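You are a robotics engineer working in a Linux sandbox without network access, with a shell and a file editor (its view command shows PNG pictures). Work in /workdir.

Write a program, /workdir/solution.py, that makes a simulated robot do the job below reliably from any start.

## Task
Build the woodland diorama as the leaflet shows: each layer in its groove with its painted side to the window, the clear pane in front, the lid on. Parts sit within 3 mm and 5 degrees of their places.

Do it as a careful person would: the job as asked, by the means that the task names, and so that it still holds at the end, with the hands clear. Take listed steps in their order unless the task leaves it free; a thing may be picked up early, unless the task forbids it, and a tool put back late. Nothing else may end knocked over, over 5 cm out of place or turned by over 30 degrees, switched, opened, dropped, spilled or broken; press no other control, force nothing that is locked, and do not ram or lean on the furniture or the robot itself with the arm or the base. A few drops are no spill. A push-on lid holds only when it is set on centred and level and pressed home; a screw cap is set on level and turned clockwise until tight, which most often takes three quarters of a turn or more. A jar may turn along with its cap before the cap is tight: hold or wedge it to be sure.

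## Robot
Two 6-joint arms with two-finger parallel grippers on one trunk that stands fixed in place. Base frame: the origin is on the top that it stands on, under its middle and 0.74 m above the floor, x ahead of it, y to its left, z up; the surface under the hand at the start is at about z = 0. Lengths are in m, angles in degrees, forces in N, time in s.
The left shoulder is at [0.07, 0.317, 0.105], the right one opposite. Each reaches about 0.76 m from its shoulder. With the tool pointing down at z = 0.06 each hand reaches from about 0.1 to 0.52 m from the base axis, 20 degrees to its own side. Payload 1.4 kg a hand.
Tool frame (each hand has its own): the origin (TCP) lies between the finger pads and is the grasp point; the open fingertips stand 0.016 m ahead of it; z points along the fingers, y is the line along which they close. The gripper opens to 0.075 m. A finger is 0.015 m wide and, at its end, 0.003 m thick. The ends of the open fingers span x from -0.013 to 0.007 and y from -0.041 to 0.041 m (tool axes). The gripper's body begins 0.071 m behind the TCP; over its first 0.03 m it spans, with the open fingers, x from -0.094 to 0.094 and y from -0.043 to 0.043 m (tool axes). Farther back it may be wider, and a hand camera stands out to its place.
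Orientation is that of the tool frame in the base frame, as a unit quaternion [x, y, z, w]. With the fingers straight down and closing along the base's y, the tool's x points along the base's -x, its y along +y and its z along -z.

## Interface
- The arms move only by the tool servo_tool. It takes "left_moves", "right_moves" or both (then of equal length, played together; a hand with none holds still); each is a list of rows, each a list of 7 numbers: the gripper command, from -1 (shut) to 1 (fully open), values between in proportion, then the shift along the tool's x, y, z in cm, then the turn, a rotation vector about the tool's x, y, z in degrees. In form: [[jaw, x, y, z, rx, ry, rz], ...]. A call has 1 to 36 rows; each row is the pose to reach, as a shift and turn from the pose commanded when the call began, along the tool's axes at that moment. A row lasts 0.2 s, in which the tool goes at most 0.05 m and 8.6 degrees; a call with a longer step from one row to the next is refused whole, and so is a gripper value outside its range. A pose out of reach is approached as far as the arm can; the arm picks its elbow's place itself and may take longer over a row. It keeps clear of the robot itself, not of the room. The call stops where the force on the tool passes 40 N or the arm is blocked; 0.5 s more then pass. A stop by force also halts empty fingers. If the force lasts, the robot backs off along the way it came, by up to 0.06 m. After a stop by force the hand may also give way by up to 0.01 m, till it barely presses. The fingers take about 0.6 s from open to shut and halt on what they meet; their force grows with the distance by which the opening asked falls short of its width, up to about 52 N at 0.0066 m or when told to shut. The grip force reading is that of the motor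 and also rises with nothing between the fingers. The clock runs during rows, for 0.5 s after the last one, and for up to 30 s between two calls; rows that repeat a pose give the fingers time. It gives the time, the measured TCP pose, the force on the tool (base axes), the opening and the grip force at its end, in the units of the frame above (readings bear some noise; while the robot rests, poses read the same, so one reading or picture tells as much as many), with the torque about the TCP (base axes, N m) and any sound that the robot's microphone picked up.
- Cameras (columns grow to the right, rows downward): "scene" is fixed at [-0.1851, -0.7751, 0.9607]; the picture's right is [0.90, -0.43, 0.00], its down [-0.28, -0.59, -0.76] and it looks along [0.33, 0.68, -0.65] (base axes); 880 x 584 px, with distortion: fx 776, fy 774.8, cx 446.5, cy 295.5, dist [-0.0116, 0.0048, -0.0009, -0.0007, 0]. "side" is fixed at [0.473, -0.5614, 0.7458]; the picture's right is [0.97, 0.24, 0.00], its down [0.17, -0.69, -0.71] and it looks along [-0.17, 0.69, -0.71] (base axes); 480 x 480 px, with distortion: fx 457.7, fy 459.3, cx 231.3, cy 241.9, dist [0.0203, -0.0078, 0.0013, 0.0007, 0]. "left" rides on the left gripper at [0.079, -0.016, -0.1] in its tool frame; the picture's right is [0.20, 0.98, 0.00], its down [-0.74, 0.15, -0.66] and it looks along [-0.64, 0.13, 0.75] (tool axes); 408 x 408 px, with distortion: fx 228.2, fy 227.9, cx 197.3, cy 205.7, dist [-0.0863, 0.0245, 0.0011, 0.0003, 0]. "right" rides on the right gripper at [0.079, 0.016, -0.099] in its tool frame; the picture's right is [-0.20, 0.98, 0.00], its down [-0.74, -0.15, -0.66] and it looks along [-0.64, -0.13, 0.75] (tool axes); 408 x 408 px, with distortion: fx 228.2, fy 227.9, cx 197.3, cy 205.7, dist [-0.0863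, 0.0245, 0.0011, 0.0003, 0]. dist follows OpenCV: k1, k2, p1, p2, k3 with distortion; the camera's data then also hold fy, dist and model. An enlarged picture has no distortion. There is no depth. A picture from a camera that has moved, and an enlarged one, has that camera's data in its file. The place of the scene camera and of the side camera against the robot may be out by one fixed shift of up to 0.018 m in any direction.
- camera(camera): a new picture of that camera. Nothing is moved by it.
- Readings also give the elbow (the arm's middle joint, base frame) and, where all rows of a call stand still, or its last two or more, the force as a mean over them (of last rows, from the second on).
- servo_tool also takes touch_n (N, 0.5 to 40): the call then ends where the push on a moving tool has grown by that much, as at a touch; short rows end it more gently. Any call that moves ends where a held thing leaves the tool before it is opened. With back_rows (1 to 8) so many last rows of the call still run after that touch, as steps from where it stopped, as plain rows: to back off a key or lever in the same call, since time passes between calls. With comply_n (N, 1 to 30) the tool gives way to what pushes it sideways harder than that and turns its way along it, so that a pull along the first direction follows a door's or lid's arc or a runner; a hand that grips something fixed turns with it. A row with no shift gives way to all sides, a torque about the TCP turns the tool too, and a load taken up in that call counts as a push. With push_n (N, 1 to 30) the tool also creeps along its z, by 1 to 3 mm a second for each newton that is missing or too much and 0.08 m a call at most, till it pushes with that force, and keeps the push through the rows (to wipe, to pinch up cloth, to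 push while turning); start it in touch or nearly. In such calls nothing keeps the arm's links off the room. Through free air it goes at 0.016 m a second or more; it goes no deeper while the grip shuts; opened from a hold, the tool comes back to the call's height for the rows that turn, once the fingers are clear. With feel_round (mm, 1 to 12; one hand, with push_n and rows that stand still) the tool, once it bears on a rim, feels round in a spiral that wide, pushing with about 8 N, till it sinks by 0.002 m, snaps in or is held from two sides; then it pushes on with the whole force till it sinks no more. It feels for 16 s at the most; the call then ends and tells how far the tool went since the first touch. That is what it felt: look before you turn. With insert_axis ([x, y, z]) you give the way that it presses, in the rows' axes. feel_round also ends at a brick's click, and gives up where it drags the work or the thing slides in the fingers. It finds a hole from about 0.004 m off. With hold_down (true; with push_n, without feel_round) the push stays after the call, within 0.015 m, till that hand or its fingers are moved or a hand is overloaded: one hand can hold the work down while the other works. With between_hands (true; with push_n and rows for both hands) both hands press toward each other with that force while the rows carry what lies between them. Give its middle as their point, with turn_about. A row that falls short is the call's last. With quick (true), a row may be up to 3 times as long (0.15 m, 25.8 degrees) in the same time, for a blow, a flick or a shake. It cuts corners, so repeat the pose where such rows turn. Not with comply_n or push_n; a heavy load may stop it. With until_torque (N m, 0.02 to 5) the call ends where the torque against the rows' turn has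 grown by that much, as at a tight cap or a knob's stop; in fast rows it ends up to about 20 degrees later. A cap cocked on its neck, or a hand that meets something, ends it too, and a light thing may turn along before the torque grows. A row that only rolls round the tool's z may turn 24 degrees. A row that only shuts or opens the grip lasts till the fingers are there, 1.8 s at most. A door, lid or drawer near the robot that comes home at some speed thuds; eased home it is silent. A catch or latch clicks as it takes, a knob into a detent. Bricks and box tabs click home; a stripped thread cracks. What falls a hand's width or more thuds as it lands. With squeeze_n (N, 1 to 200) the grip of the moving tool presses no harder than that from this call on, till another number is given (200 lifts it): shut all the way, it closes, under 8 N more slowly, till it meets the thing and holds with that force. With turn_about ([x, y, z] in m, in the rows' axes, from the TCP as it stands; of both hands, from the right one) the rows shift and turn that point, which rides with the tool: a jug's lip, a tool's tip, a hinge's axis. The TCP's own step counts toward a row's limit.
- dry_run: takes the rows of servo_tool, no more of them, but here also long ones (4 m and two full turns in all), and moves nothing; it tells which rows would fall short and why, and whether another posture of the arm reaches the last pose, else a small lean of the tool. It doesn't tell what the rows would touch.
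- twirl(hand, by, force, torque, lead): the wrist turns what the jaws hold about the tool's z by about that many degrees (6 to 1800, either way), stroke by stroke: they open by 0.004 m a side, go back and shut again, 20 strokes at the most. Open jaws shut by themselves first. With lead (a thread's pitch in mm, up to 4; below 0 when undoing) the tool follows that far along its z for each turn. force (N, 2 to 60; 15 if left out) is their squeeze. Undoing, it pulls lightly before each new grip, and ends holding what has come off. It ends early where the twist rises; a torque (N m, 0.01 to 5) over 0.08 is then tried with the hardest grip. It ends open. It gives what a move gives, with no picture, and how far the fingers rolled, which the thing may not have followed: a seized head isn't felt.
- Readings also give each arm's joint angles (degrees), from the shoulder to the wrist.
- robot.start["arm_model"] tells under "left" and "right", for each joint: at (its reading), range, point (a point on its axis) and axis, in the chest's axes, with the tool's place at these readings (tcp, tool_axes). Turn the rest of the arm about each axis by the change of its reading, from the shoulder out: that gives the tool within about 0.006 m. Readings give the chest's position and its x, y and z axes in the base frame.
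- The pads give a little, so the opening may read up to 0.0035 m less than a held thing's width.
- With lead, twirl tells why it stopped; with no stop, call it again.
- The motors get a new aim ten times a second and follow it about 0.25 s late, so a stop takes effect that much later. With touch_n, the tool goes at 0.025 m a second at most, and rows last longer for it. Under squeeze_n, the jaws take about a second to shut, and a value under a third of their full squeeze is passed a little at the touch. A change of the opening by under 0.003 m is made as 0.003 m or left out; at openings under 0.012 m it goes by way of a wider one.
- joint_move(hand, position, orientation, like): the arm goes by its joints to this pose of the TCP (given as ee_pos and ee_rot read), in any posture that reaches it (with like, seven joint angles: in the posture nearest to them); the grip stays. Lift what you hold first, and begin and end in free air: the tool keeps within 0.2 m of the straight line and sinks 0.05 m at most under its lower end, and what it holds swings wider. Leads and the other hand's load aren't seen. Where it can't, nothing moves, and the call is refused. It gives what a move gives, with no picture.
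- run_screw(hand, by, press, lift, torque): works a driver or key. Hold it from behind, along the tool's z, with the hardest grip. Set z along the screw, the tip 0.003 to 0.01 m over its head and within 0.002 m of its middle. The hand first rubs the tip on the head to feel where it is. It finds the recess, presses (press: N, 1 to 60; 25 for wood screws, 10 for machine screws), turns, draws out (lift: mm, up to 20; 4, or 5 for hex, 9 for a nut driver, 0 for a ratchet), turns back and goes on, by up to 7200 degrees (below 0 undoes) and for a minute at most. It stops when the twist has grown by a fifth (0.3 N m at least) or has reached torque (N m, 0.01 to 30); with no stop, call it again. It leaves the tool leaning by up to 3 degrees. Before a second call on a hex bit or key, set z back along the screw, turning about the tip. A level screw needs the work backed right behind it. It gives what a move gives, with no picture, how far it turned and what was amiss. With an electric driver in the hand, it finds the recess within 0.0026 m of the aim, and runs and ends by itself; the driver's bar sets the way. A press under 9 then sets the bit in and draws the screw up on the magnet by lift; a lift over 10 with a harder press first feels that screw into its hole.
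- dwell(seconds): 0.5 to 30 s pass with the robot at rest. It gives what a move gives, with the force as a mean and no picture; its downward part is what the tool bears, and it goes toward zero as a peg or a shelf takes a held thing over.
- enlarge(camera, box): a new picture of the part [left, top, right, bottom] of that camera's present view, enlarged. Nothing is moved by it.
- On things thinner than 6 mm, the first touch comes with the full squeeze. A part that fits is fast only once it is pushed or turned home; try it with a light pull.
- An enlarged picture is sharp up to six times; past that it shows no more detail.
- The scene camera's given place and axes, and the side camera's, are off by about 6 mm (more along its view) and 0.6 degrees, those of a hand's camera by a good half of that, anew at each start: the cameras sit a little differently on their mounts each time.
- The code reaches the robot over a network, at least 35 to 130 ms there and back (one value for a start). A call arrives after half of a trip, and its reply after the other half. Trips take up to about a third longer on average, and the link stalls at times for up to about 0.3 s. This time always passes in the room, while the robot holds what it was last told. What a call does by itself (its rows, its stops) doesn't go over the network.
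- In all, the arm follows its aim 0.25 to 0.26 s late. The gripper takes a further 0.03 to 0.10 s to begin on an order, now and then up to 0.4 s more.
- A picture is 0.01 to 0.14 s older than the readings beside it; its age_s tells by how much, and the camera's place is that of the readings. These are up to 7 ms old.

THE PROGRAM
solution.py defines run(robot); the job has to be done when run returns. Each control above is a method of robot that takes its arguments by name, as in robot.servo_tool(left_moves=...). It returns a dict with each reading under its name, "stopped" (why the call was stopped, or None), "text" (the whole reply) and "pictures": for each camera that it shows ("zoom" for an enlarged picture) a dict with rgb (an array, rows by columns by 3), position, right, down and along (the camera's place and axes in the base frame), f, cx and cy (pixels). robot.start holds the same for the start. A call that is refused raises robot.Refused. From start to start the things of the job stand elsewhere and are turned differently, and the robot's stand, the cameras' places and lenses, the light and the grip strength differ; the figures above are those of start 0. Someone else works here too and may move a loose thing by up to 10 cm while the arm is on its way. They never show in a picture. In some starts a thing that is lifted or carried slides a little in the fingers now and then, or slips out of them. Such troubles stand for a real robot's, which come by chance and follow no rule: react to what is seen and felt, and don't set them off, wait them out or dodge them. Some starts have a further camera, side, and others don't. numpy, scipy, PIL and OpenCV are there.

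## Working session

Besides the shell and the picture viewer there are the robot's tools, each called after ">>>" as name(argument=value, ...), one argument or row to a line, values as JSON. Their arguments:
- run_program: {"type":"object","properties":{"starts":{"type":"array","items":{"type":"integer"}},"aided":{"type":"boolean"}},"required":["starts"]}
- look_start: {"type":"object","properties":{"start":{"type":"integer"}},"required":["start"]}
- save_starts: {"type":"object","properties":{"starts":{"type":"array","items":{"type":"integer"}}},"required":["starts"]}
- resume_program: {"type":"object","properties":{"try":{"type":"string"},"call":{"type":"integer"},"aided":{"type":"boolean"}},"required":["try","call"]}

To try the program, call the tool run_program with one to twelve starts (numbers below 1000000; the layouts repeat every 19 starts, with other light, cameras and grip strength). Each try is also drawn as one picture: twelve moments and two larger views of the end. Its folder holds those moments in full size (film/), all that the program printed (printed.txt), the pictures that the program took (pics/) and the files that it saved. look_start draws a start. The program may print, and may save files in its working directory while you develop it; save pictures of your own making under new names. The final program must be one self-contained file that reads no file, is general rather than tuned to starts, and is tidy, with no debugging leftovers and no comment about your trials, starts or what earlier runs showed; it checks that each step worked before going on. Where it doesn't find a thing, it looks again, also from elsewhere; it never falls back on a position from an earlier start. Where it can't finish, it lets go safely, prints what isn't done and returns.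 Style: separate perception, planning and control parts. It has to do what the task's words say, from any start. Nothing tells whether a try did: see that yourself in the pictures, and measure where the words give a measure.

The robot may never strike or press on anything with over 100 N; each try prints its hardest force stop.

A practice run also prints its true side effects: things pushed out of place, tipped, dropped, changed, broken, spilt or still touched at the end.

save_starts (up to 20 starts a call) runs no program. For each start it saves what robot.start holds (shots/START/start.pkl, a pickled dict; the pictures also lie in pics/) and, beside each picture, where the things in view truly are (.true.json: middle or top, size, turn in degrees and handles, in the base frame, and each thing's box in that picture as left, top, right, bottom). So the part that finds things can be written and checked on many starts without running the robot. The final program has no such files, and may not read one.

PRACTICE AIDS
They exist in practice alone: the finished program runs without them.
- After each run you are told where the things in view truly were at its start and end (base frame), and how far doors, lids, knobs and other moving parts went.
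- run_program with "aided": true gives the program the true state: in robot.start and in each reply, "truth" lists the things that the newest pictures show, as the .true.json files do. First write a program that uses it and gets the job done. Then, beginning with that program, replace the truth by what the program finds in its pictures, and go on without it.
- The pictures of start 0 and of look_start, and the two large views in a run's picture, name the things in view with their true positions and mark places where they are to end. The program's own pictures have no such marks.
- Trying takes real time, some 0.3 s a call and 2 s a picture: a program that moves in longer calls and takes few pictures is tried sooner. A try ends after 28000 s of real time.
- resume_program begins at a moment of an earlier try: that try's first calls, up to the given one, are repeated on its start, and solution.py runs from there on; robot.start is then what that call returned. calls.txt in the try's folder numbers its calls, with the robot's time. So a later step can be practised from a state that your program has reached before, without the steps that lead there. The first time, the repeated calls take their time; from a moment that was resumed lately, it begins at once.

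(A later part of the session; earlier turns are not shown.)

```bash
cd /workdir && cat src/h_plan.py
```

```text
# ======================================================================
# Planning: keeping clear, and paths
# ======================================================================

PATH_CLEARANCE, TRACK_CLEARANCE = 0.022, 0.001
# The robot does not bring a gripper nearer than this to its upper arm.
OWN_ROOM = 0.014


def raised(swivel):
    """A posture high above everything."""
    return np.array([swivel, -10.0, 85, 70, 0, 0])


def ball_gaps(some, others):
    """The least gap between two sets of balls, or stacks of such sets."""
    a, b = some[..., :3], np.swapaxes(others[..., :3], -1, -2)
    squares = np.square(a).sum(-1)[..., None] + np.square(b).sum(-2)[..., None, :] - 2 * a @ b
    return (np.sqrt(squares.clip(0)) - some[..., 3:] - others[..., None, :, 3]).min((-1, -2))


@lru_cache(maxsize=None)
def part_balls(name):
    """Balls that fill the main block of a part."""
    middle, half = MODELS[name].blocks[0]
    radius = half.min()
    grid = corners(*(np.linspace(radius - size, size - radius, int(np.ceil((size - radius) / 0.009)) + 1)
                     for size in half))
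    return move_balls(middle, np.c_[grid, np.full(len(grid), radius)])


def room_blocks(world):
    """The table, walls just beyond all that is known to be in the room, and the space where missing things may stand."""
    sides = np.concatenate([world.outline(name)[:, 1:2] + both(0.02 if name in SEATS else 0.14) for name in world.riders(None)]
                           + [foot[None, 1:2] + both(0.14) for foot in ARM_FOOT.values()]
                           + [view.pose[1:2, 3:] + both(0.11 * (name in HANDS)) for name, view in world.cameras.items()])
    far, left, right = max([0.5] + [world.outline(name)[:, 0].max() for name in world.riders(None)]), sides.max(), sides.min()
    blocks = [block(both(2), both(2), (-1, 0)), block((far, 2), both(2), both(2)),
              block(both(2), (left, 2), both(2)), block(both(2), (-2, right), both(2))]
    if world.missing:
        blocks.append(block((0.2, 2), both(2), (0, POST_TOP)))
    if world.missing & set(SEATS):
        middle, half = block(both(WALL_OUTSIDE), both(END_OUTSIDE), (0, POST_TOP + 0.07))
        blocks.append((world.pose("case") @ middle, half))
    return blocks


class Space:
    """The room that one arm has, with its fingers at some opening."""

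    def __init__(self, world, hand, opening, without=(), partner=None):
        """Things, or the other hand, named in without do not count; partner stands in for the other arm."""
        self.world, self.hand, self.gripper = world, hand, gripper_balls(hand, opening)
        held = world.riders(hand)
        self.load = np.concatenate([np.zeros((0, 4))] + [
            move_balls(world.relative(name, hand), part_balls(name)) for name in held if name not in without])
        blocks = room_blocks(world) + [(world.pose(name) @ middle, half) for name in world.things
                                       if name not in without and name not in held
                                       for middle, half in MODELS[name].blocks]
        into = inverse(np.array([middle for middle, _ in blocks]))
        self.turns = into[:, :3, :3].transpose(1, 0, 2).reshape(-1, 3).astype(np.float32)
        self.shifts = into[:, :3, 3].T.reshape(-1, 1).astype(np.float32)
        self.halves = np.array([half for _, half in blocks]).T.reshape(-1, 1).astype(np.float32)
        if partner is None:
            other = OTHER[hand]
            partner = move_balls(pose(ARM_FOOT[other]), FOOT_BALLS) if other in without else world.robot_balls(other)
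        self.balls = np.concatenate([POLE_BALLS, partner])

    def block_gaps(self, balls):
        centres = balls[..., :3].reshape(-1, 3).T.astype(np.float32)
        beyond = (np.abs(self.turns @ centres + self.shifts) - self.halves).clip(0)
        squares = np.square(beyond).reshape(3, -1, centres.shape[1]).sum(0).min(0)
        return (np.sqrt(squares).reshape(balls.shape[:-1]) - balls[..., 3]).min(-1)

    def clearance(self, joints):
        carried = np.concatenate([self.gripper, self.load])
        upper, fore, tool = arm_balls(self.hand, joints, carried)
        moving = np.concatenate([upper[..., len(FOOT_BALLS) + 1:, :], fore, tool], -2)
        outer = tool[..., np.linalg.norm(carried[:, :3] - WRIST_IN_TOOL, axis=1) > 0.125, :]
        own = np.minimum(ball_gaps(tool, upper) - OWN_ROOM, ball_gaps(outer, fore) + 0.02)
        return np.min([self.block_gaps(moving), ball_gaps(moving, self.balls), own], 0)

    def margin(self, joints):
        return joint_margin(joints - self.world.bend(self.hand, joints))

    def path(self, start, goal):
        """Postures to go through by straight moves of the joints. Near a tight end, less room will do."""
        ends = np.array([start, goal])
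        end_clearance, end_margin = self.clearance(ends), self.margin(ends).min()

        def free(a, b):
            joints = np.linspace(a, b, int(np.abs((b - a) * [1, 1, 1, 0.6, 0.5, 0.3]).sum() / 2) + 2)
            for part in joints[1::4], np.delete(joints, np.s_[1::4], 0):
                from_ends = np.linalg.norm(part[:, None] - ends, axis=2)
                needed = (end_clearance - 0.002 + room * from_ends / 50).min(1).clip(None, room)
                if self.margin(part).min() < min(2, end_margin - 0.5) or (self.clearance(part) < needed).any():
                    return False
            return True

        for room in PATH_CLEARANCE, PATH_CLEARANCE / 2:
            for share, back in product((0, 0.3, 0.6, 1), (0, 8, 16)):
                a, b = (end + share * (raised(end[0]) - end) - back * np.eye(6)[1] for end in ends)
                if free(start, a) and free(b, goal) and free(a, b):
                    return shortened([start, a, b, goal], free)
            path = grow_trees(start, goal, free)
            if path:
                return shortened(path, free)
        raise NoWay(f"the {self.hand} arm has no free path")


def grow_trees(start, goal, free):
    """Join two postures by growing a random tree of paths from each."""
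    trees = [[start]], [[goal]]
    known = np.array([start, goal, raised(start[0])])

    def nearest(tree, target):
        return tree[np.linalg.norm([branch[-1] for branch in tree] - target, axis=1).argmin()]

    for attempt in range(2000):
        room = 20 + attempt / 25
        target = RANDOM.uniform(np.maximum(known.min(0) - room, JOINT_LOW), np.minimum(known.max(0) + room, JOINT_HIGH))
        branch = nearest(trees[attempt % 2], target)
        new = branch[-1] + unit(target - branch[-1]) * RANDOM.choice((4, 10, 20, 40))
        if free(branch[-1], new):
            trees[attempt % 2].append(branch + [new])
            facing = nearest(trees[1 - attempt % 2], new)
            if free(new, facing[-1]):
                path = branch + [new] + facing[::-1]
                return path[::-1] if attempt % 2 else path
    return None


def shortened(path, free):
    kept, index = [path[0]], 0
    while index < len(path) - 1:
        index = next((k for k in range(len(path) - 1, index + 1, -1) if free(path[index], path[k])), index + 1)
        kept.append(path[index])
    return kept


# ======================================================================
# Planning: grips, the tracks along which parts are lifted and set in,
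# and passing a layer from hand to hand
# ======================================================================

# tools: poses of the tool on the part.
Grips = namedtuple("Grips", "tools costs")
# wide, narrow: openings for taking and letting go. lifting, seating: heights above the stand or the
# seat, with the lean that is possible there; at the last three the part is free.
Handling = namedtuple("Handling", "grips width wide narrow lifting seating releases")
BACK_OFF, HANDOVER_COST, BARRED = 0.045, 7.0, 1e6


def layer_grips():
    """Pinches near an edge, with the tool tilted in the layer's plane."""
    depth, found = 0.012, []
    edges = [(shift(z=LAYER_HEIGHT), (0, 0.025, 0.048), range(-45, 66, 5)),
             (turn("y", 180), (0, 0.04), range(-45, 46, 15))]
    edges += [(shift(side * LAYER_HALF, 0, 0.087) @ turn("y", side * 90), (0,), range(-60, 61, 10)) for side in both(1)]
    for edge, offsets, tilts in edges:
        for offset, flip, tilt in product(sorted({way * size for size in offsets for way in both(1)}), (0, 180), tilts):
            tool = edge @ shift(offset, 0, -depth) @ turn("z", flip) @ turn("y", 180 + tilt) @ shift(z=-PINCH)
            found.append((tool, 30 * abs(offset) + (tilt / 50) ** 2))
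    return Grips(*map(np.array, zip(*found)))


def lid_grips():
    """Pinches on the knob that keep the gripper off the rest of the lid."""
    yaws, tilts = np.array(list(product(range(0, 360, 15), range(-60, 61, 5)))).T
    tools = shift(z=KNOB_MIDDLE) @ turn("z", yaws) @ turn("y", 180 + tilts) @ shift(z=-PINCH)
    balls = move_balls(tools, gripper_balls("left", 2 * KNOB_RADIUS))
    clear = (balls[..., 2] - balls[..., 3]).min(1) > LID_HEIGHT + 0.004
    return Grips(tools[clear], (tilts[clear] / 30) ** 2)


LAYER_HANDLING = Handling(
    layer_grips(), 2 * LAYER_FACE, wide=0.036, narrow=0.013, releases=(0.002, 0.007, 0.013, 0.02),
    lifting=[(0, 0), (0.016, 0), (0.022, 3), (0.029, 9), (0.039, 15), (0.05, 18)],
    seating=[(0.04, 1), (0.06, 2.5), (0.071, 5.5), (0.08, 9), (0.088, 12), (0.102, 18), (0.115, 24)])
LID_HANDLING = Handling(
    lid_grips(), 2 * KNOB_RADIUS, wide=0.06, narrow=0.05, releases=(-0.002,),
    lifting=[(0, 0), (0.01, 0), (0.018, 0), (0.025, 2), (0.035, 5), (0.05, 10)],
    seating=[(0.008, 0), (0.016, 0), (0.024, 0), (0.031, 1), (0.04, 3), (0.05, 6)])


def handling_of(name):
    return LID_HANDLING if name == "lid" else LAYER_HANDLING


def rising_tracks(hand, name, base, profile):
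    """Ways for a part to rise from a pose, each with a cost.

    The wrist cannot point straight down far above the table, so the part may lean: about its
    length as far as the profile (heights and angles) lets it, and higher up about the wrist's axis.
    """
    heights, angles = np.array(profile, float).T
    across = unit(np.cross(base[:3, 3] - ARM_FOOT[hand], UP))
    along = base[:3, 0] * np.sign(base[:3, 0] @ across)
    filling = part_balls(name)[:, :3] @ base[:3, :3].T
    ways = [(share, share * angles[:, None] * along) for share in (0, 0.33, 0.66, 1)]
    ways += [(share, share * (angles[:, None] - 12).clip(0) * across) for share in (0.5, 1.1)]
    for share, turns in ways:
        leans = pose(rotation=Rotation.from_rotvec(turns, degrees=True).as_matrix())
        dip = filling[:, 2].min() - apply(leans, filling)[..., 2].min(1)
        yield pose(base[:3, 3] + (heights + dip)[:, None] * UP) @ leans @ pose(rotation=base[:3, :3]), 2 * share


def track_costs(space, track, tools, least_margin):
    """For each grip, how awkward it is to take a part along a track."""
    joints = solve_joints(space.hand, track[None] @ tools[:, None])
    margin, clearance = space.margin(joints).min(1), np.full(len(tools), -1.0)
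    for index in np.nonzero(margin > least_margin)[0]:
        clearance[index] = space.clearance(joints[index, [0, 1, -3, -1]]).min()
    costs = (8 - margin).clip(0) / 2.5 + (0.005 - clearance).clip(0) * 800
    return np.where(clearance > TRACK_CLEARANCE, costs, BARRED)


def best_tracks(space, name, options, tools, least_margin):
    """For each grip, the cheapest of some tracks and its cost."""
    costs, tracks = np.full(len(tools), BARRED), [None] * len(tools)
    for track, extra in sorted(options, key=lambda option: option[1]):
        hopeful = np.nonzero(costs > extra + 0.3)[0]
        if len(hopeful) and space.block_gaps(move_balls(track[-3:], part_balls(name))).min() > 0.002:
            for index, cost in zip(hopeful, extra + track_costs(space, track, tools[hopeful], least_margin)):
                if cost < costs[index]:
                    costs[index], tracks[index] = cost, track
    return costs, tracks


def lifting_tracks(world, hand, name, tools, least_margin=2.5):
    """Tracks that lift a part above its neighbours or, failing that, just out of its stand."""
    handling, base = handling_of(name), world.pose(name)
    space = Space(world, hand, handling.wide, (name, OTHER[hand]))
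    crowded = any(gap(base, world.pose(other))[0] < 0.1 for other in LAYERS if other != name and other in world.things)
    options = [(track, cost + 3 * crowded) for track, cost in rising_tracks(hand, name, base, handling.lifting)]
    if crowded:
        options += rising_tracks(hand, name, base, handling.lifting + [(0.075, 20), (0.1, 25), (0.122, 30)])
    return best_tracks(space, name, options, tools, least_margin)


def seating_tracks(world, hand, name, tools, least_margin=2.5):
    """Tracks from where a part is let go, at or a little above its seat, to the air above the case."""
    handling, seat = handling_of(name), world.pose("case") @ SEATS[name]
    space = Space(world, hand, handling.narrow, (name, OTHER[hand]))
    options = [(track, 1.5 * cost + 150 * release) for release in handling.releases
               for track, cost in rising_tracks(hand, name, seat, [(release, 0)] + handling.seating)]
    return best_tracks(space, name, options, tools, least_margin)


def lifting_track(world, hand, name, tool):
    """The tool's poses for lifting a part with a chosen grip."""
    track = lifting_tracks(world, hand, name, tool[None], -1)[1][0]
    if track is None:
        raise NoWay(f"the {name} is out of reach")
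    return track @ tool


def seating_track(world, hand, name, tool):
    """The tool's poses for seating a part with a chosen grip, from the last to the first, or None."""
    track = seating_tracks(world, hand, name, tool[None], 0.5)[1][0]
    return None if track is None else track @ tool


@lru_cache(maxsize=None)
def meeting_places():
    """Poses for a layer between the arms, and each hand's joint margin there with each grip."""
    count = 1200
    x, y, z, yaw, lean, swing = RANDOM.uniform((0.2, -0.15, 0.2, -140, -10, -70), (0.45, 0.15, 0.42, -40, 110, 70),
                                               (count, 6)).T
    places = on_table(x, y, yaw, z) @ turn("x", lean) @ turn("y", swing) @ shift(z=-LAYER_HEIGHT / 2)
    return places, {hand: np.array([joint_margin(solve_joints(hand, places @ tool))
                                    for tool in LAYER_HANDLING.grips.tools]) for hand in HANDS}


@lru_cache(maxsize=None)
def grip_shadows():
    """The cells of a layer's plane that the gripper sweeps, with some room, on its way to each grip."""
    cell, size, tools = 0.005, 150, LAYER_HANDLING.grips.tools
    shadows = np.zeros((len(tools), size, size), np.uint8)
    balls = np.unique(np.r_[gripper_balls("left", 0.0), [(*WRIST_IN_TOOL, 0.06)]] * [1, 0, 1, 1], axis=0)
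    for shadow, tool in zip(shadows, tools):
        for x, _, z, radius in move_balls(tool @ shift(z=[0, -BACK_OFF / 2, -BACK_OFF]), balls).reshape(-1, 4) / cell:
            cv2.circle(shadow, (round(x + size / 2), round(z + size / 2)), round(radius + 1.6), 1, -1)
    return shadows.reshape(len(tools), -1).astype(np.float32)


@lru_cache(maxsize=None)
def passing_costs(giver):
    """The cost of passing a layer from each grip of one hand to each grip of the other."""
    margins = meeting_places()[1]
    shared = (margins[giver] > 12).astype(np.float32) @ (margins[OTHER[giver]] > 12).T
    apart = grip_shadows() @ grip_shadows().T == 0
    return np.where(apart & (shared >= 8), HANDOVER_COST + 20 / (shared + 1), BARRED)


def finishing_costs(seating, handovers):
    """For each hand and grip, the cost of seating a layer with at most so many handovers."""
    costs = seating
    for _ in range(handovers):
        costs = {hand: np.minimum(seating[hand],
                                  (passing_costs(hand) + LAYER_HANDLING.grips.costs + costs[OTHER[hand]]).min(1))
                 for hand in HANDS}
    return costs


def choose_grip(world, name):
    """The hand that should pick a part up, and the tool's pose on the part."""
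    grips = handling_of(name).grips
    lifting = {hand: lifting_tracks(world, hand, name, grips.tools)[0] + grips.costs for hand in HANDS}
    seating = {hand: seating_tracks(world, hand, name, grips.tools)[0] for hand in HANDS}
    costs = np.array([lifting[hand] + seating[hand] for hand in HANDS])
    if name in LAYERS and costs.min() > HANDOVER_COST:
        finishing = finishing_costs(seating, 2)
        costs = np.array([lifting[hand] + finishing[hand] for hand in HANDS])
    if costs.min() >= BARRED:
        raise NoWay(f"no grip takes the {name} to its place")
    hand, index = np.unravel_index(costs.argmin(), costs.shape)
    return HANDS[hand], grips.tools[index]


def random_places(count):
    """Poses for a layer between the arms, any way up."""
    middles = RANDOM.uniform((0.2, -0.15, 0.2), (0.45, 0.15, 0.42), (count, 3))
    return pose(middles, Rotation.random(count, RANDOM).as_matrix()) @ shift(z=-LAYER_HEIGHT / 2)


def plan_handover(world, giver, name):
    """Where the giver should hold a layer out, and the other hand's grip on it."""
    taker, grips, wide = OTHER[giver], LAYER_HANDLING.grips, LAYER_HANDLING.wide
    holding, in_and_out = world.relative(giver, name), shift(z=[0, -BACK_OFF])
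    giver_space = Space(world, giver, wide, [taker])
    room = ball_gaps(move_balls(grips.tools, gripper_balls(taker, wide)), move_balls(holding, giver_space.gripper))
    seating = {hand: seating_tracks(world, hand, name, grips.tools)[0] for hand in HANDS}
    costs = finishing_costs(seating, 2)[taker] + grips.costs + 300 * (0.025 - room).clip(0) + BARRED * (room < 0.01)
    places = np.r_[meeting_places()[0], random_places(20000)]
    giving = solve_joints(giver, places @ holding)
    places, giving = places[joint_margin(giving) > 8], giving[joint_margin(giving) > 8]
    for index in np.argsort(costs)[:(costs < BARRED).sum()]:
        ease = np.minimum(joint_margin(solve_joints(taker, places @ grips.tools[index])), joint_margin(giving))
        merits = np.where(ease > 8, ease.clip(None, 20) + 10 * places[:, 2, 2], -BARRED)
        for place in np.argsort(-merits)[:min(12, (ease > 8).sum())]:
            taking = solve_joints(taker, places[place] @ grips.tools[index] @ in_and_out)
            leaving = solve_joints(giver, places[place] @ holding @ in_and_out)
            partner = np.concatenate(arm_balls(giver, giving[place], giver_space.gripper))
            if (min(joint_margin(taking).min(), joint_margin(leaving).min()) > 6
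                    and giver_space.clearance(leaving).min() > 0.03
                    and Space(world, taker, wide, [name], partner).clearance(taking).min() > 0.01):
                return places[place], grips.tools[index]
    raise NoWay(f"the {name} cannot be passed to the other hand")


def first_reachable(space, tools, least_clearance):
    """The index of the first of some rows of tool poses that an arm can go through."""
    joints = solve_joints(space.hand, tools)
    for index in np.nonzero(space.margin(joints).min(1) > 6)[0]:
        if space.clearance(joints[index]).min() > least_clearance:
            return index
    raise NoWay(f"the {space.hand} hand has no room for what it holds")


def resting_place(world, hand, name, count=30000):
    """A pose just above a free bit of the table in which a held part lies as low as the grip allows."""
    x, y, yaw, spin, tip = RANDOM.uniform((0.1, -0.5, 0, 0, -40), (0.45, 0.5, 360, 360, 90), (count, 5)).T
    flat = turn("x", RANDOM.choice(both(90), count) * (name in LAYERS))
    places = on_table(x, y, yaw) @ turn("x", tip.clip(0)) @ turn("z", spin) @ flat @ inverse(MODELS[name].blocks[0][0])
    heights = apply(places, FALLEN_MODELS[name].bounds)[..., 2]
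    places = (shift(z=0.005 - heights.min(1)) @ places)[np.argsort(np.ptp(heights, axis=1))]
    tools = places @ world.relative(hand, name)
    ways = np.stack([shift(z=BACK_OFF) @ tools, tools, tools @ shift(z=-BACK_OFF)], 1)
    return places[first_reachable(Space(world, hand, handling_of(name).wide, [OTHER[hand]]), ways, 0.004)]


def showing_posture(world, hand, name):
    """A posture in which a hand holds a part out, with a face toward the other arm."""
    places = random_places(5000)
    toward = unit(ARM_FOOT[OTHER[hand]] + (0.15, 0, 0.4) - places[:, :3, 3])
    merits = np.abs((places[:, :3, 1] * toward).sum(1)) + SIDE[hand] * places[:, 1, 3] + places[:, 2, 2] * (name == "lid") * 3
    tools = places[np.argsort(-merits), None] @ world.relative(hand, name)
    return solve_joints(hand, tools[first_reachable(Space(world, hand, world.opening[hand]), tools, 0.04), 0])


# ======================================================================
# Planning: where a hand's camera should look from
# ======================================================================

def skeleton(hand, joints):
    """A few points along an arm."""
    shoulder, elbow, pitch, _, tool = arm_frames(hand, joints)
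    return np.concatenate([apply(shoulder, [(0, 0, 0.16), (0, 0, UPPER_ARM)]), apply(elbow, [(0.12, 0, FOREARM_RISE)]),
                           apply(pitch, [(0, 0, 0), (WRIST_LINK, 0, 0.05)]), apply(tool, [(0, 0, -0.1), (0, 0, -0.02)])], -2)


def looking_postures(world, hand, target, count=60000):
    """Easy postures, most of which have a point in the part of the camera's picture that the fingers leave free."""
    low, high = (-110, -70, 40, -10, -70, -110), (110, 45, 165, 82, 70, 110)
    aside = RANDOM.normal((-14, 0), 13, (count, 2))
    cameras = (pose(target, Rotation.random(count, RANDOM).as_matrix()) @ shift(z=-RANDOM.uniform(0.2, 0.6, count))
               @ turn("x", aside[:, 0]) @ turn("y", aside[:, 1]))
    joints = np.r_[solve_joints(hand, cameras[cameras[:, 2, 3] > 0.15] @ inverse(world.mount(hand))),
                   RANDOM.uniform(low, high, (count // 10, 6))]
    easy = (joint_margin(joints) > 6) & (joints > low).all(1) & (joints < high).all(1)
    return joints[easy][tool_pose(hand, joints[easy])[:, 2, 3] > 0.14]


def viewpoint(world, hand, points, liking, partner_postures=(), distance=0.3):
    """A posture from which a hand's camera sees some points.

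    liking rates the directions from the points to the camera. The other arm is about to go
    through partner_postures, and will be in the last of them while the camera looks.
    """
    other, view = OTHER[hand], world.cameras[hand]
    joints = np.r_[[world.joints(hand)], looking_postures(world, hand, points.mean(0))]
    cameras = tool_pose(hand, joints) @ world.mount(hand)
    pixels = view.pixels((points - cameras[:, None, :3, 3]) @ cameras[:, :3, :3])
    shown = view.holds(pixels, 15) & (pixels[..., 1] < 0.7 * view.size[1])
    away = cameras[:, :3, 3] - points.mean(0)
    stops = np.array([world.joints(other), *partner_postures])
    passing = np.concatenate([stops] + [np.linspace(a, b, 6) for a, b in zip(stops, stops[1:])])
    room = cKDTree(skeleton(other, passing).reshape(-1, 3)).query(skeleton(hand, joints))[0].min(1)
    merit = (liking(unit(away)) - 4 * np.abs(np.linalg.norm(away, axis=1) - distance) - 60 * (0.19 - room).clip(0)
             - np.linalg.norm(joints - joints[0], axis=1) / 400)
    merit[0] += 0.3
    partner = np.concatenate(arm_balls(other, stops, gripper_balls(other, 0.03)[::2]), -2)
    space = Space(world, hand, FULL_OPENING, partner=partner.reshape(-1, 4))
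    best, best_merit = None, -np.inf
    for index in np.argsort(-merit - 4 * shown.mean(1)):
        if merit[index] + 4 * shown[index].mean() <= best_merit:
            break
        eye = cameras[index, :3, 3]
        balls = np.concatenate([partner[-1], POLE_BALLS, *arm_balls(hand, joints[index], space.gripper)])
        total = merit[index] + 4 * (shown[index] & ~behind_balls(points - eye, balls - (*eye, 0))).mean()
        if total > best_merit and space.clearance(joints[index]) > (0.032 if index else PATH_CLEARANCE):
            best, best_merit = joints[index], total
    if best is None:
        raise NoWay(f"the {hand} hand has nowhere to look from")
    return best
```

```bash
cd /workdir && cat src/i_*.py src/j_*.py
```

```text
# ======================================================================
# Control: moving the arms so that their true poses are the wanted ones
# ======================================================================

# How far a joint trails its command while it moves, and at most while it sticks.
JOINT_FRICTION = np.array([0.05, 0.18, 0.1, 0.38, 0.42, 0.5])
JOINT_STICTION = np.array([0.3, 0.5, 0.6, 0.8, 0.8, 0.8])
BRISK, CAREFUL, GENTLE = (0.04, 7.0), (0.015, 4.0), (0.005, 1.5)
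FULL_SQUEEZE = 200


class Arms:
    def __init__(self, robot, world):
        self.robot, self.world, self.readings = robot, world, robot.start
        self.jaw = dict.fromkeys(HANDS, 1.0)
        self.aim_at_readings()

    def aim_at_readings(self):
        """At the start and after a stop, both arms are commanded to where they are."""
        self.aim = {hand: read_pose(self.readings, hand) for hand in HANDS}
        self.trim = {hand: np.zeros(6) for hand in HANDS}

    def rows(self, hand, aims):
        twists = pose_to_twist(inverse(self.aim[hand]) @ np.array(aims))
        return np.c_[np.full(len(aims), self.jaw[hand]), 100 * twists[:, :3], np.degrees(twists[:, 3:])].tolist()

    def send(self, aims, **options):
        """Command a row for each of some poses of one hand, or of both."""
        for first in range(0, max(map(len, aims.values())), 36):
            batches = {hand: poses[first:first + 36] for hand, poses in aims.items()}
            try:
                self.readings = self.robot.servo_tool(
                    **{hand + "_moves": self.rows(hand, batch) for hand, batch in batches.items()}, **options)
            except self.robot.Refused as refusal:
                raise Trouble(f"a move was refused: {refusal}") from None
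            self.world.note_readings(self.readings)
            self.aim.update({hand: batch[-1] for hand, batch in batches.items()})
            if self.readings["stopped"]:
                self.aim_at_readings()
                raise Trouble(self.readings["stopped"])
            if "hand out of reach" in self.readings["text"]:
                for hand in batches:
                    self.aim_afresh(hand)
                raise Trouble("a move fell short")

    def aim_afresh(self, hand):
        """After a move that fell short the command is not known. A joint move to where the arm is sets it."""
        self.aim[hand], self.trim[hand] = read_pose(self.readings, hand), np.zeros(6)
        with suppress(self.robot.Refused):
            self.robot.joint_move(hand=hand, position=self.readings[hand + "_ee_pos"],
                                  orientation=self.readings[hand + "_ee_rot"], like=self.readings[hand + "_joint angles"])

    def strain(self, hand):
        """How far something holds the soft arm off its command."""
        return gap(self.aim[hand], read_pose(self.readings, hand))[0]

    def follow(self, paths, pace):
        """Take one arm, or both in step, through true postures; pace is the longest shift and turn of a row."""
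        dense, steps = {}, []
        for hand, path in paths.items():
            path = np.array([self.world.motors[hand], *self.world.motors_for(hand, np.array(path))])
            dense[hand] = np.concatenate([np.linspace(a, b, 30, endpoint=False) for a, b in zip(path, path[1:])] + [path[-1:]])
            tools = tool_pose(hand, dense[hand])
            steps.append(np.max(np.transpose(gap(tools[:-1], tools[1:])) / pace, 1))
        effort = np.r_[0, np.cumsum(np.max(steps, 0) + 1e-6)]
        ease = np.minimum.reduce([np.full(len(effort), 1.0), 0.35 + effort / 2, 0.25 + (effort[-1] - effort) / 2])
        clock = np.r_[0, np.cumsum(np.diff(effort) / ease[1:])]
        ticks, aims = np.linspace(0, clock[-1], int(clock[-1]) + 2), {}
        for hand in paths:
            motors = np.array([np.interp(ticks, clock, joint) for joint in dense[hand].T]).T
            lead = JOINT_FRICTION * np.tanh(np.diff(motors, axis=0) / 0.04)
            aims[hand] = list(tool_pose(hand, (motors[1:] + lead + self.trim[hand]).clip(JOINT_LOW, JOINT_HIGH)))
        bridge = int(np.max([np.divide(gap(self.aim[hand], aims[hand][0]), BRISK) for hand in paths])) + 1
        self.send({hand: [blend(self.aim[hand], poses[0], k / bridge) for k in range(1, bridge)] + poses + poses[-1:] * 2
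                   for hand, poses in aims.items()})

    def travel(self, hand, joints):
        """Go to a posture by a path that keeps clear of everything."""
        self.trim[hand] = np.zeros(6)
        if not np.allclose(joints, self.world.joints(hand)):
            space = Space(self.world, hand, self.world.opening[hand])
            self.follow({hand: space.path(self.world.joints(hand), joints)[1:]}, BRISK)

    def park(self, hand):
        self.travel(hand, raised(SIDE[hand] * 10))

    def glide(self, hand, tools, pace):
        """Take the tool through some poses in straight lines."""
        self.follow({hand: solve_joints(hand, subdivided([self.world.pose(hand), *tools]))}, pace)

    def settle(self, hand, tool, points=((0, 0, 0),)):
        """Work against friction and load until some points, in the tool's frame, are in place. Gives their miss."""
        wanted = self.world.motors_for(hand, solve_joints(hand, tool))
        for gain in 0.8, 0.6, 0.5, 0.5, 0:
            miss = np.linalg.norm(apply(tool, points) - apply(self.world.pose(hand), points), axis=1).max()
            lag = solve_joints(hand, self.aim[hand]) - self.world.motors[hand]
            self.trim[hand] = lag - lag.clip(-JOINT_STICTION, JOINT_STICTION)
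            if miss < 0.0023 - 0.0015 * gain or not gain:
                return miss
            motors = self.world.motors[hand] + lag + (gain * (wanted - self.world.motors[hand])).clip(-2, 2)
            self.send({hand: [tool_pose(hand, motors.clip(JOINT_LOW, JOINT_HIGH))] * 3})

    def open_to(self, hand, opening, squeeze=FULL_SQUEEZE):
        self.jaw[hand], self.trim[hand] = 2 * opening / FULL_OPENING - 1, np.zeros(6)
        self.send({hand: [self.aim[hand]] * 2}, squeeze_n=squeeze)

    def width(self, hand):
        return self.readings[hand + "_width"]

    def empty(self, hand):
        return self.jaw[hand] > -1 or self.width(hand) < 0.0015


# ======================================================================
# Control: taking the cameras to where they can see things
# ======================================================================

NUDGED, ROUGHLY = spread((2, 2, 0), (0, 0, 1)), spread(2, 2)
FAINTEST_FIND = 0.03


def hands_by_nearness(point):
    return HANDS if point[1] > 0 else HANDS[::-1]


class Scout:
    def __init__(self, world, eyes, arms):
        self.world, self.eyes, self.arms = world, eyes, arms

    def cameras(self, first):
        return [first, OTHER[first], *self.eyes.fixed]

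    def survey(self):
        """Find everything. Seeing it from several postures also tells how the arms are bent."""
        world, eyes, arms = self.world, self.eyes, self.arms
        for camera in eyes.fixed:
            eyes.take_in(world.cameras[camera])
        for hand in HANDS:
            above = solve_joints(hand, shift(z=0.025) @ world.pose(hand))
            arms.follow({hand: [above, raised(above[0])]}, BRISK)
        for camera in eyes.fixed:
            eyes.take_in(eyes.whole(camera))
        for y, hand in product((0.2, 0.45, 0.0), HANDS):
            if world.missing or "leaflet" not in world.things:
                patch = corners((0.2, 0.45), SIDE[hand] * y + np.array(both(0.1)), (0, 0.1))
                arms.travel(hand, viewpoint(world, hand, patch, lambda ways: 2 * ways[:, 2]))
                eyes.take_in(eyes.whole(hand))
        if world.missing:
            raise Trouble("not found: " + ", ".join(world.missing))
        glimpses = []
        for hand in HANDS:
            for name in sorted(["case", *SLOTS], key=lambda name: -SIDE[hand] * world.pose(name)[1, 3])[:2]:
                self.point_camera(hand, name)
                view = eyes.whole(hand)
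                eyes.take_in(view, name)
                glimpses.append(eyes.glimpse(view))
        for camera, name in product(eyes.fixed, SLOTS):
            if eyes.marks_in_view(camera, name) > 4 * FEWEST_MARKS:
                view = eyes.close_up(camera, [name] + world.riders(name))
                if eyes.measure(view, name):
                    glimpses.append(eyes.glimpse(view))
        eyes.name_layers(glimpses)

    def point_camera(self, hand, name, slant=0.8):
        world = self.world
        wanted = unit(UP - slant * world.pose(name)[:3, 1])
        points = np.concatenate([world.outline(part) for part in [name] + world.riders(name)])
        with suppress(NoWay):
            self.arms.travel(hand, viewpoint(world, hand, points, lambda ways: 3 * ways @ wanted))

    def post_watcher(self, hand, name, tool, postures=()):
        """Put the other hand out of the way, where its camera will see the part go into the case."""
        world = self.world
        entry = world.pose("case") @ SEATS[name] @ shift(z=handling_of(name).seating[-3][0])
        points = np.r_[apply(entry, MODELS[name].bounds), world.outline("case")[1::2]]
        track, front = seating_track(world, hand, name, tool), -entry[:3, 1]
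        postures = [*postures, *(() if track is None else solve_joints(hand, track[[-1, 0, -3]]))]
        self.arms.travel(OTHER[hand], viewpoint(world, OTHER[hand], points,
                                                lambda ways: 3 * (ways @ front).clip(None, 0.65), postures))

    def confirm(self, names, first_camera, wanted=1):
        for name, seen in zip(names, self.eyes.look(names, self.cameras(first_camera), wanted)):
            if not seen:
                raise Trouble(f"the {name} is not where it was expected")

    def watch(self, name, first_camera, beside=(), wanted=2):
        """Measure a held part, which may have slid in the fingers, and the things beside it."""
        self.world.doubt_grip(name)
        self.confirm([*beside, name], first_camera, wanted)

    def views_of(self, name):
        """Pictures from the cameras as they stand, then from elsewhere."""
        world, eyes, hands = self.world, self.eyes, hands_by_nearness(self.world.middle(name))
        yield from map(eyes.whole, [*eyes.fixed, *hands])
        for slant, hand in product((0.8, 0.1), hands):
            if world.riders(hand):
                self.arms.park(hand)
            else:
                self.point_camera(hand, name, slant)
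            yield from map(eyes.whole, [hand, *eyes.fixed])

    def locate(self, name):
        """Make sure where the case or a stand is, and search for it if it was moved."""
        self.world.doubt(name, NUDGED)
        cameras = self.cameras(hands_by_nearness(self.world.middle(name))[0])
        if not self.eyes.look([name], cameras, fewest_marks=5 * FEWEST_MARKS)[0]:
            self.world.missing.add(name)
            if not any(self.eyes.search(view, name) for view in self.views_of(name)):
                raise Trouble(f"the {name} is not to be found")
        self.world.missing.discard(name)

    def find_in_fingers(self, name, hand):
        """Show a held part to the other hand's camera, and find out how it hangs."""
        world, eyes, arms, other = self.world, self.eyes, self.arms, OTHER[hand]
        arms.park(other)
        arms.travel(hand, showing_posture(world, hand, name))
        glimpses, face = [], world.pose(name)[:3, 1]
        for slant in 0.9, 0.6:
            with suppress(NoWay):
                arms.travel(other, viewpoint(world, other, world.outline(name),
                                             lambda ways: -6 * np.abs(np.abs(ways @ face) - slant)))
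            glimpses += [eyes.glimpse(eyes.enlarged(camera, world.middle(name) + corners(*[both(0.08)] * 3)))
                         for camera in self.cameras(other)[:1 if glimpses else None]]
        found = find_part(name, glimpses, InFingers(world.pose(name), apply(world.pose(hand), PINCH * UP)))[0]
        world.put(name, hand, inverse(world.pose(hand)) @ found, ROUGHLY)
        self.confirm([name], other, 3)

    def look_round(self, site, reach, earlier):
        """Glimpses of a place from directions that differ from each other and from those of earlier glimpses."""
        world, eyes, glimpses = self.world, self.eyes, []
        patch = np.r_[site + corners(*[(-reach, 0, reach)] * 2, [0]), site + corners(both(0.05), both(0.05), [0.07])]
        near, far = hands_by_nearness(site)
        for step, hand in enumerate([near, far if abs(site[1]) < 0.3 else near]):
            used = unit([seen.camera_pose(view.camera)[:3, 3] - site for view, seen in earlier + glimpses
                         if view.camera in HANDS] + [-UP])
            with suppress(NoWay):
                self.arms.travel(hand, viewpoint(
                    world, hand, patch, lambda ways: 6 * ways[:, 2].clip(None, 0.8) - 8 * (ways @ used.T).max(1).clip(0.7),
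                    distance=0.17 + 1.5 * reach))
            for camera in [hand, *eyes.fixed][:None if step else 1]:
                view = eyes.enlarged(camera, site + 1.3 * (patch - site))
                eyes.take_in(view)
                glimpses.append(eyes.glimpse(view))
        return glimpses

    def search_site(self, name, site):
        """Look at a site from afar, then closely at whatever seems to be the part. Gives its pose, or None."""
        glimpses, aim = self.look_round(site, 0.18, []), np.full(3, np.inf)
        for _ in range(4):
            found, score = find_part(name, glimpses, OnGround(FALLEN_MODELS[name], self.world.bodies(name), site))
            middle = apply(found, FALLEN_MODELS[name].middle)
            if np.linalg.norm(middle - aim) < 0.04:
                return found if score > FAINTEST_FIND else None
            glimpses, aim = glimpses[:4] + glimpses[4:][-4:] + self.look_round(middle, 0.08, glimpses), middle
        return None

    def find_fallen(self, name):
        """Search for a part round the place where it was last, then over the rest of the table."""
        world, site = self.world, self.world.middle(name) * (1, 1, 0)
        for hand in hands_by_nearness(site):
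            self.arms.park(hand)
            self.arms.open_to(hand, 0.0)
        others = sorted(corners((0.1, 0.35), (-0.45, -0.15, 0.15, 0.45), [0]), key=lambda other: np.linalg.norm(other - site))
        with world.lacking(name):
            finds = (self.search_site(name, place) for place in [site, *others])
            found = next((find for find in finds if find is not None), None)
        if found is None:
            raise Hopeless(f"the {name} has fallen out of sight")
        if name in EITHER_WAY_ROUND and found[:3, 0] @ world.pose("case")[:3, 0] < 0:
            found = found @ turn("z", 180)
        world.put(name, None, found, ROUGHLY)
        self.confirm([name], hands_by_nearness(world.middle(name))[0], 2)
```

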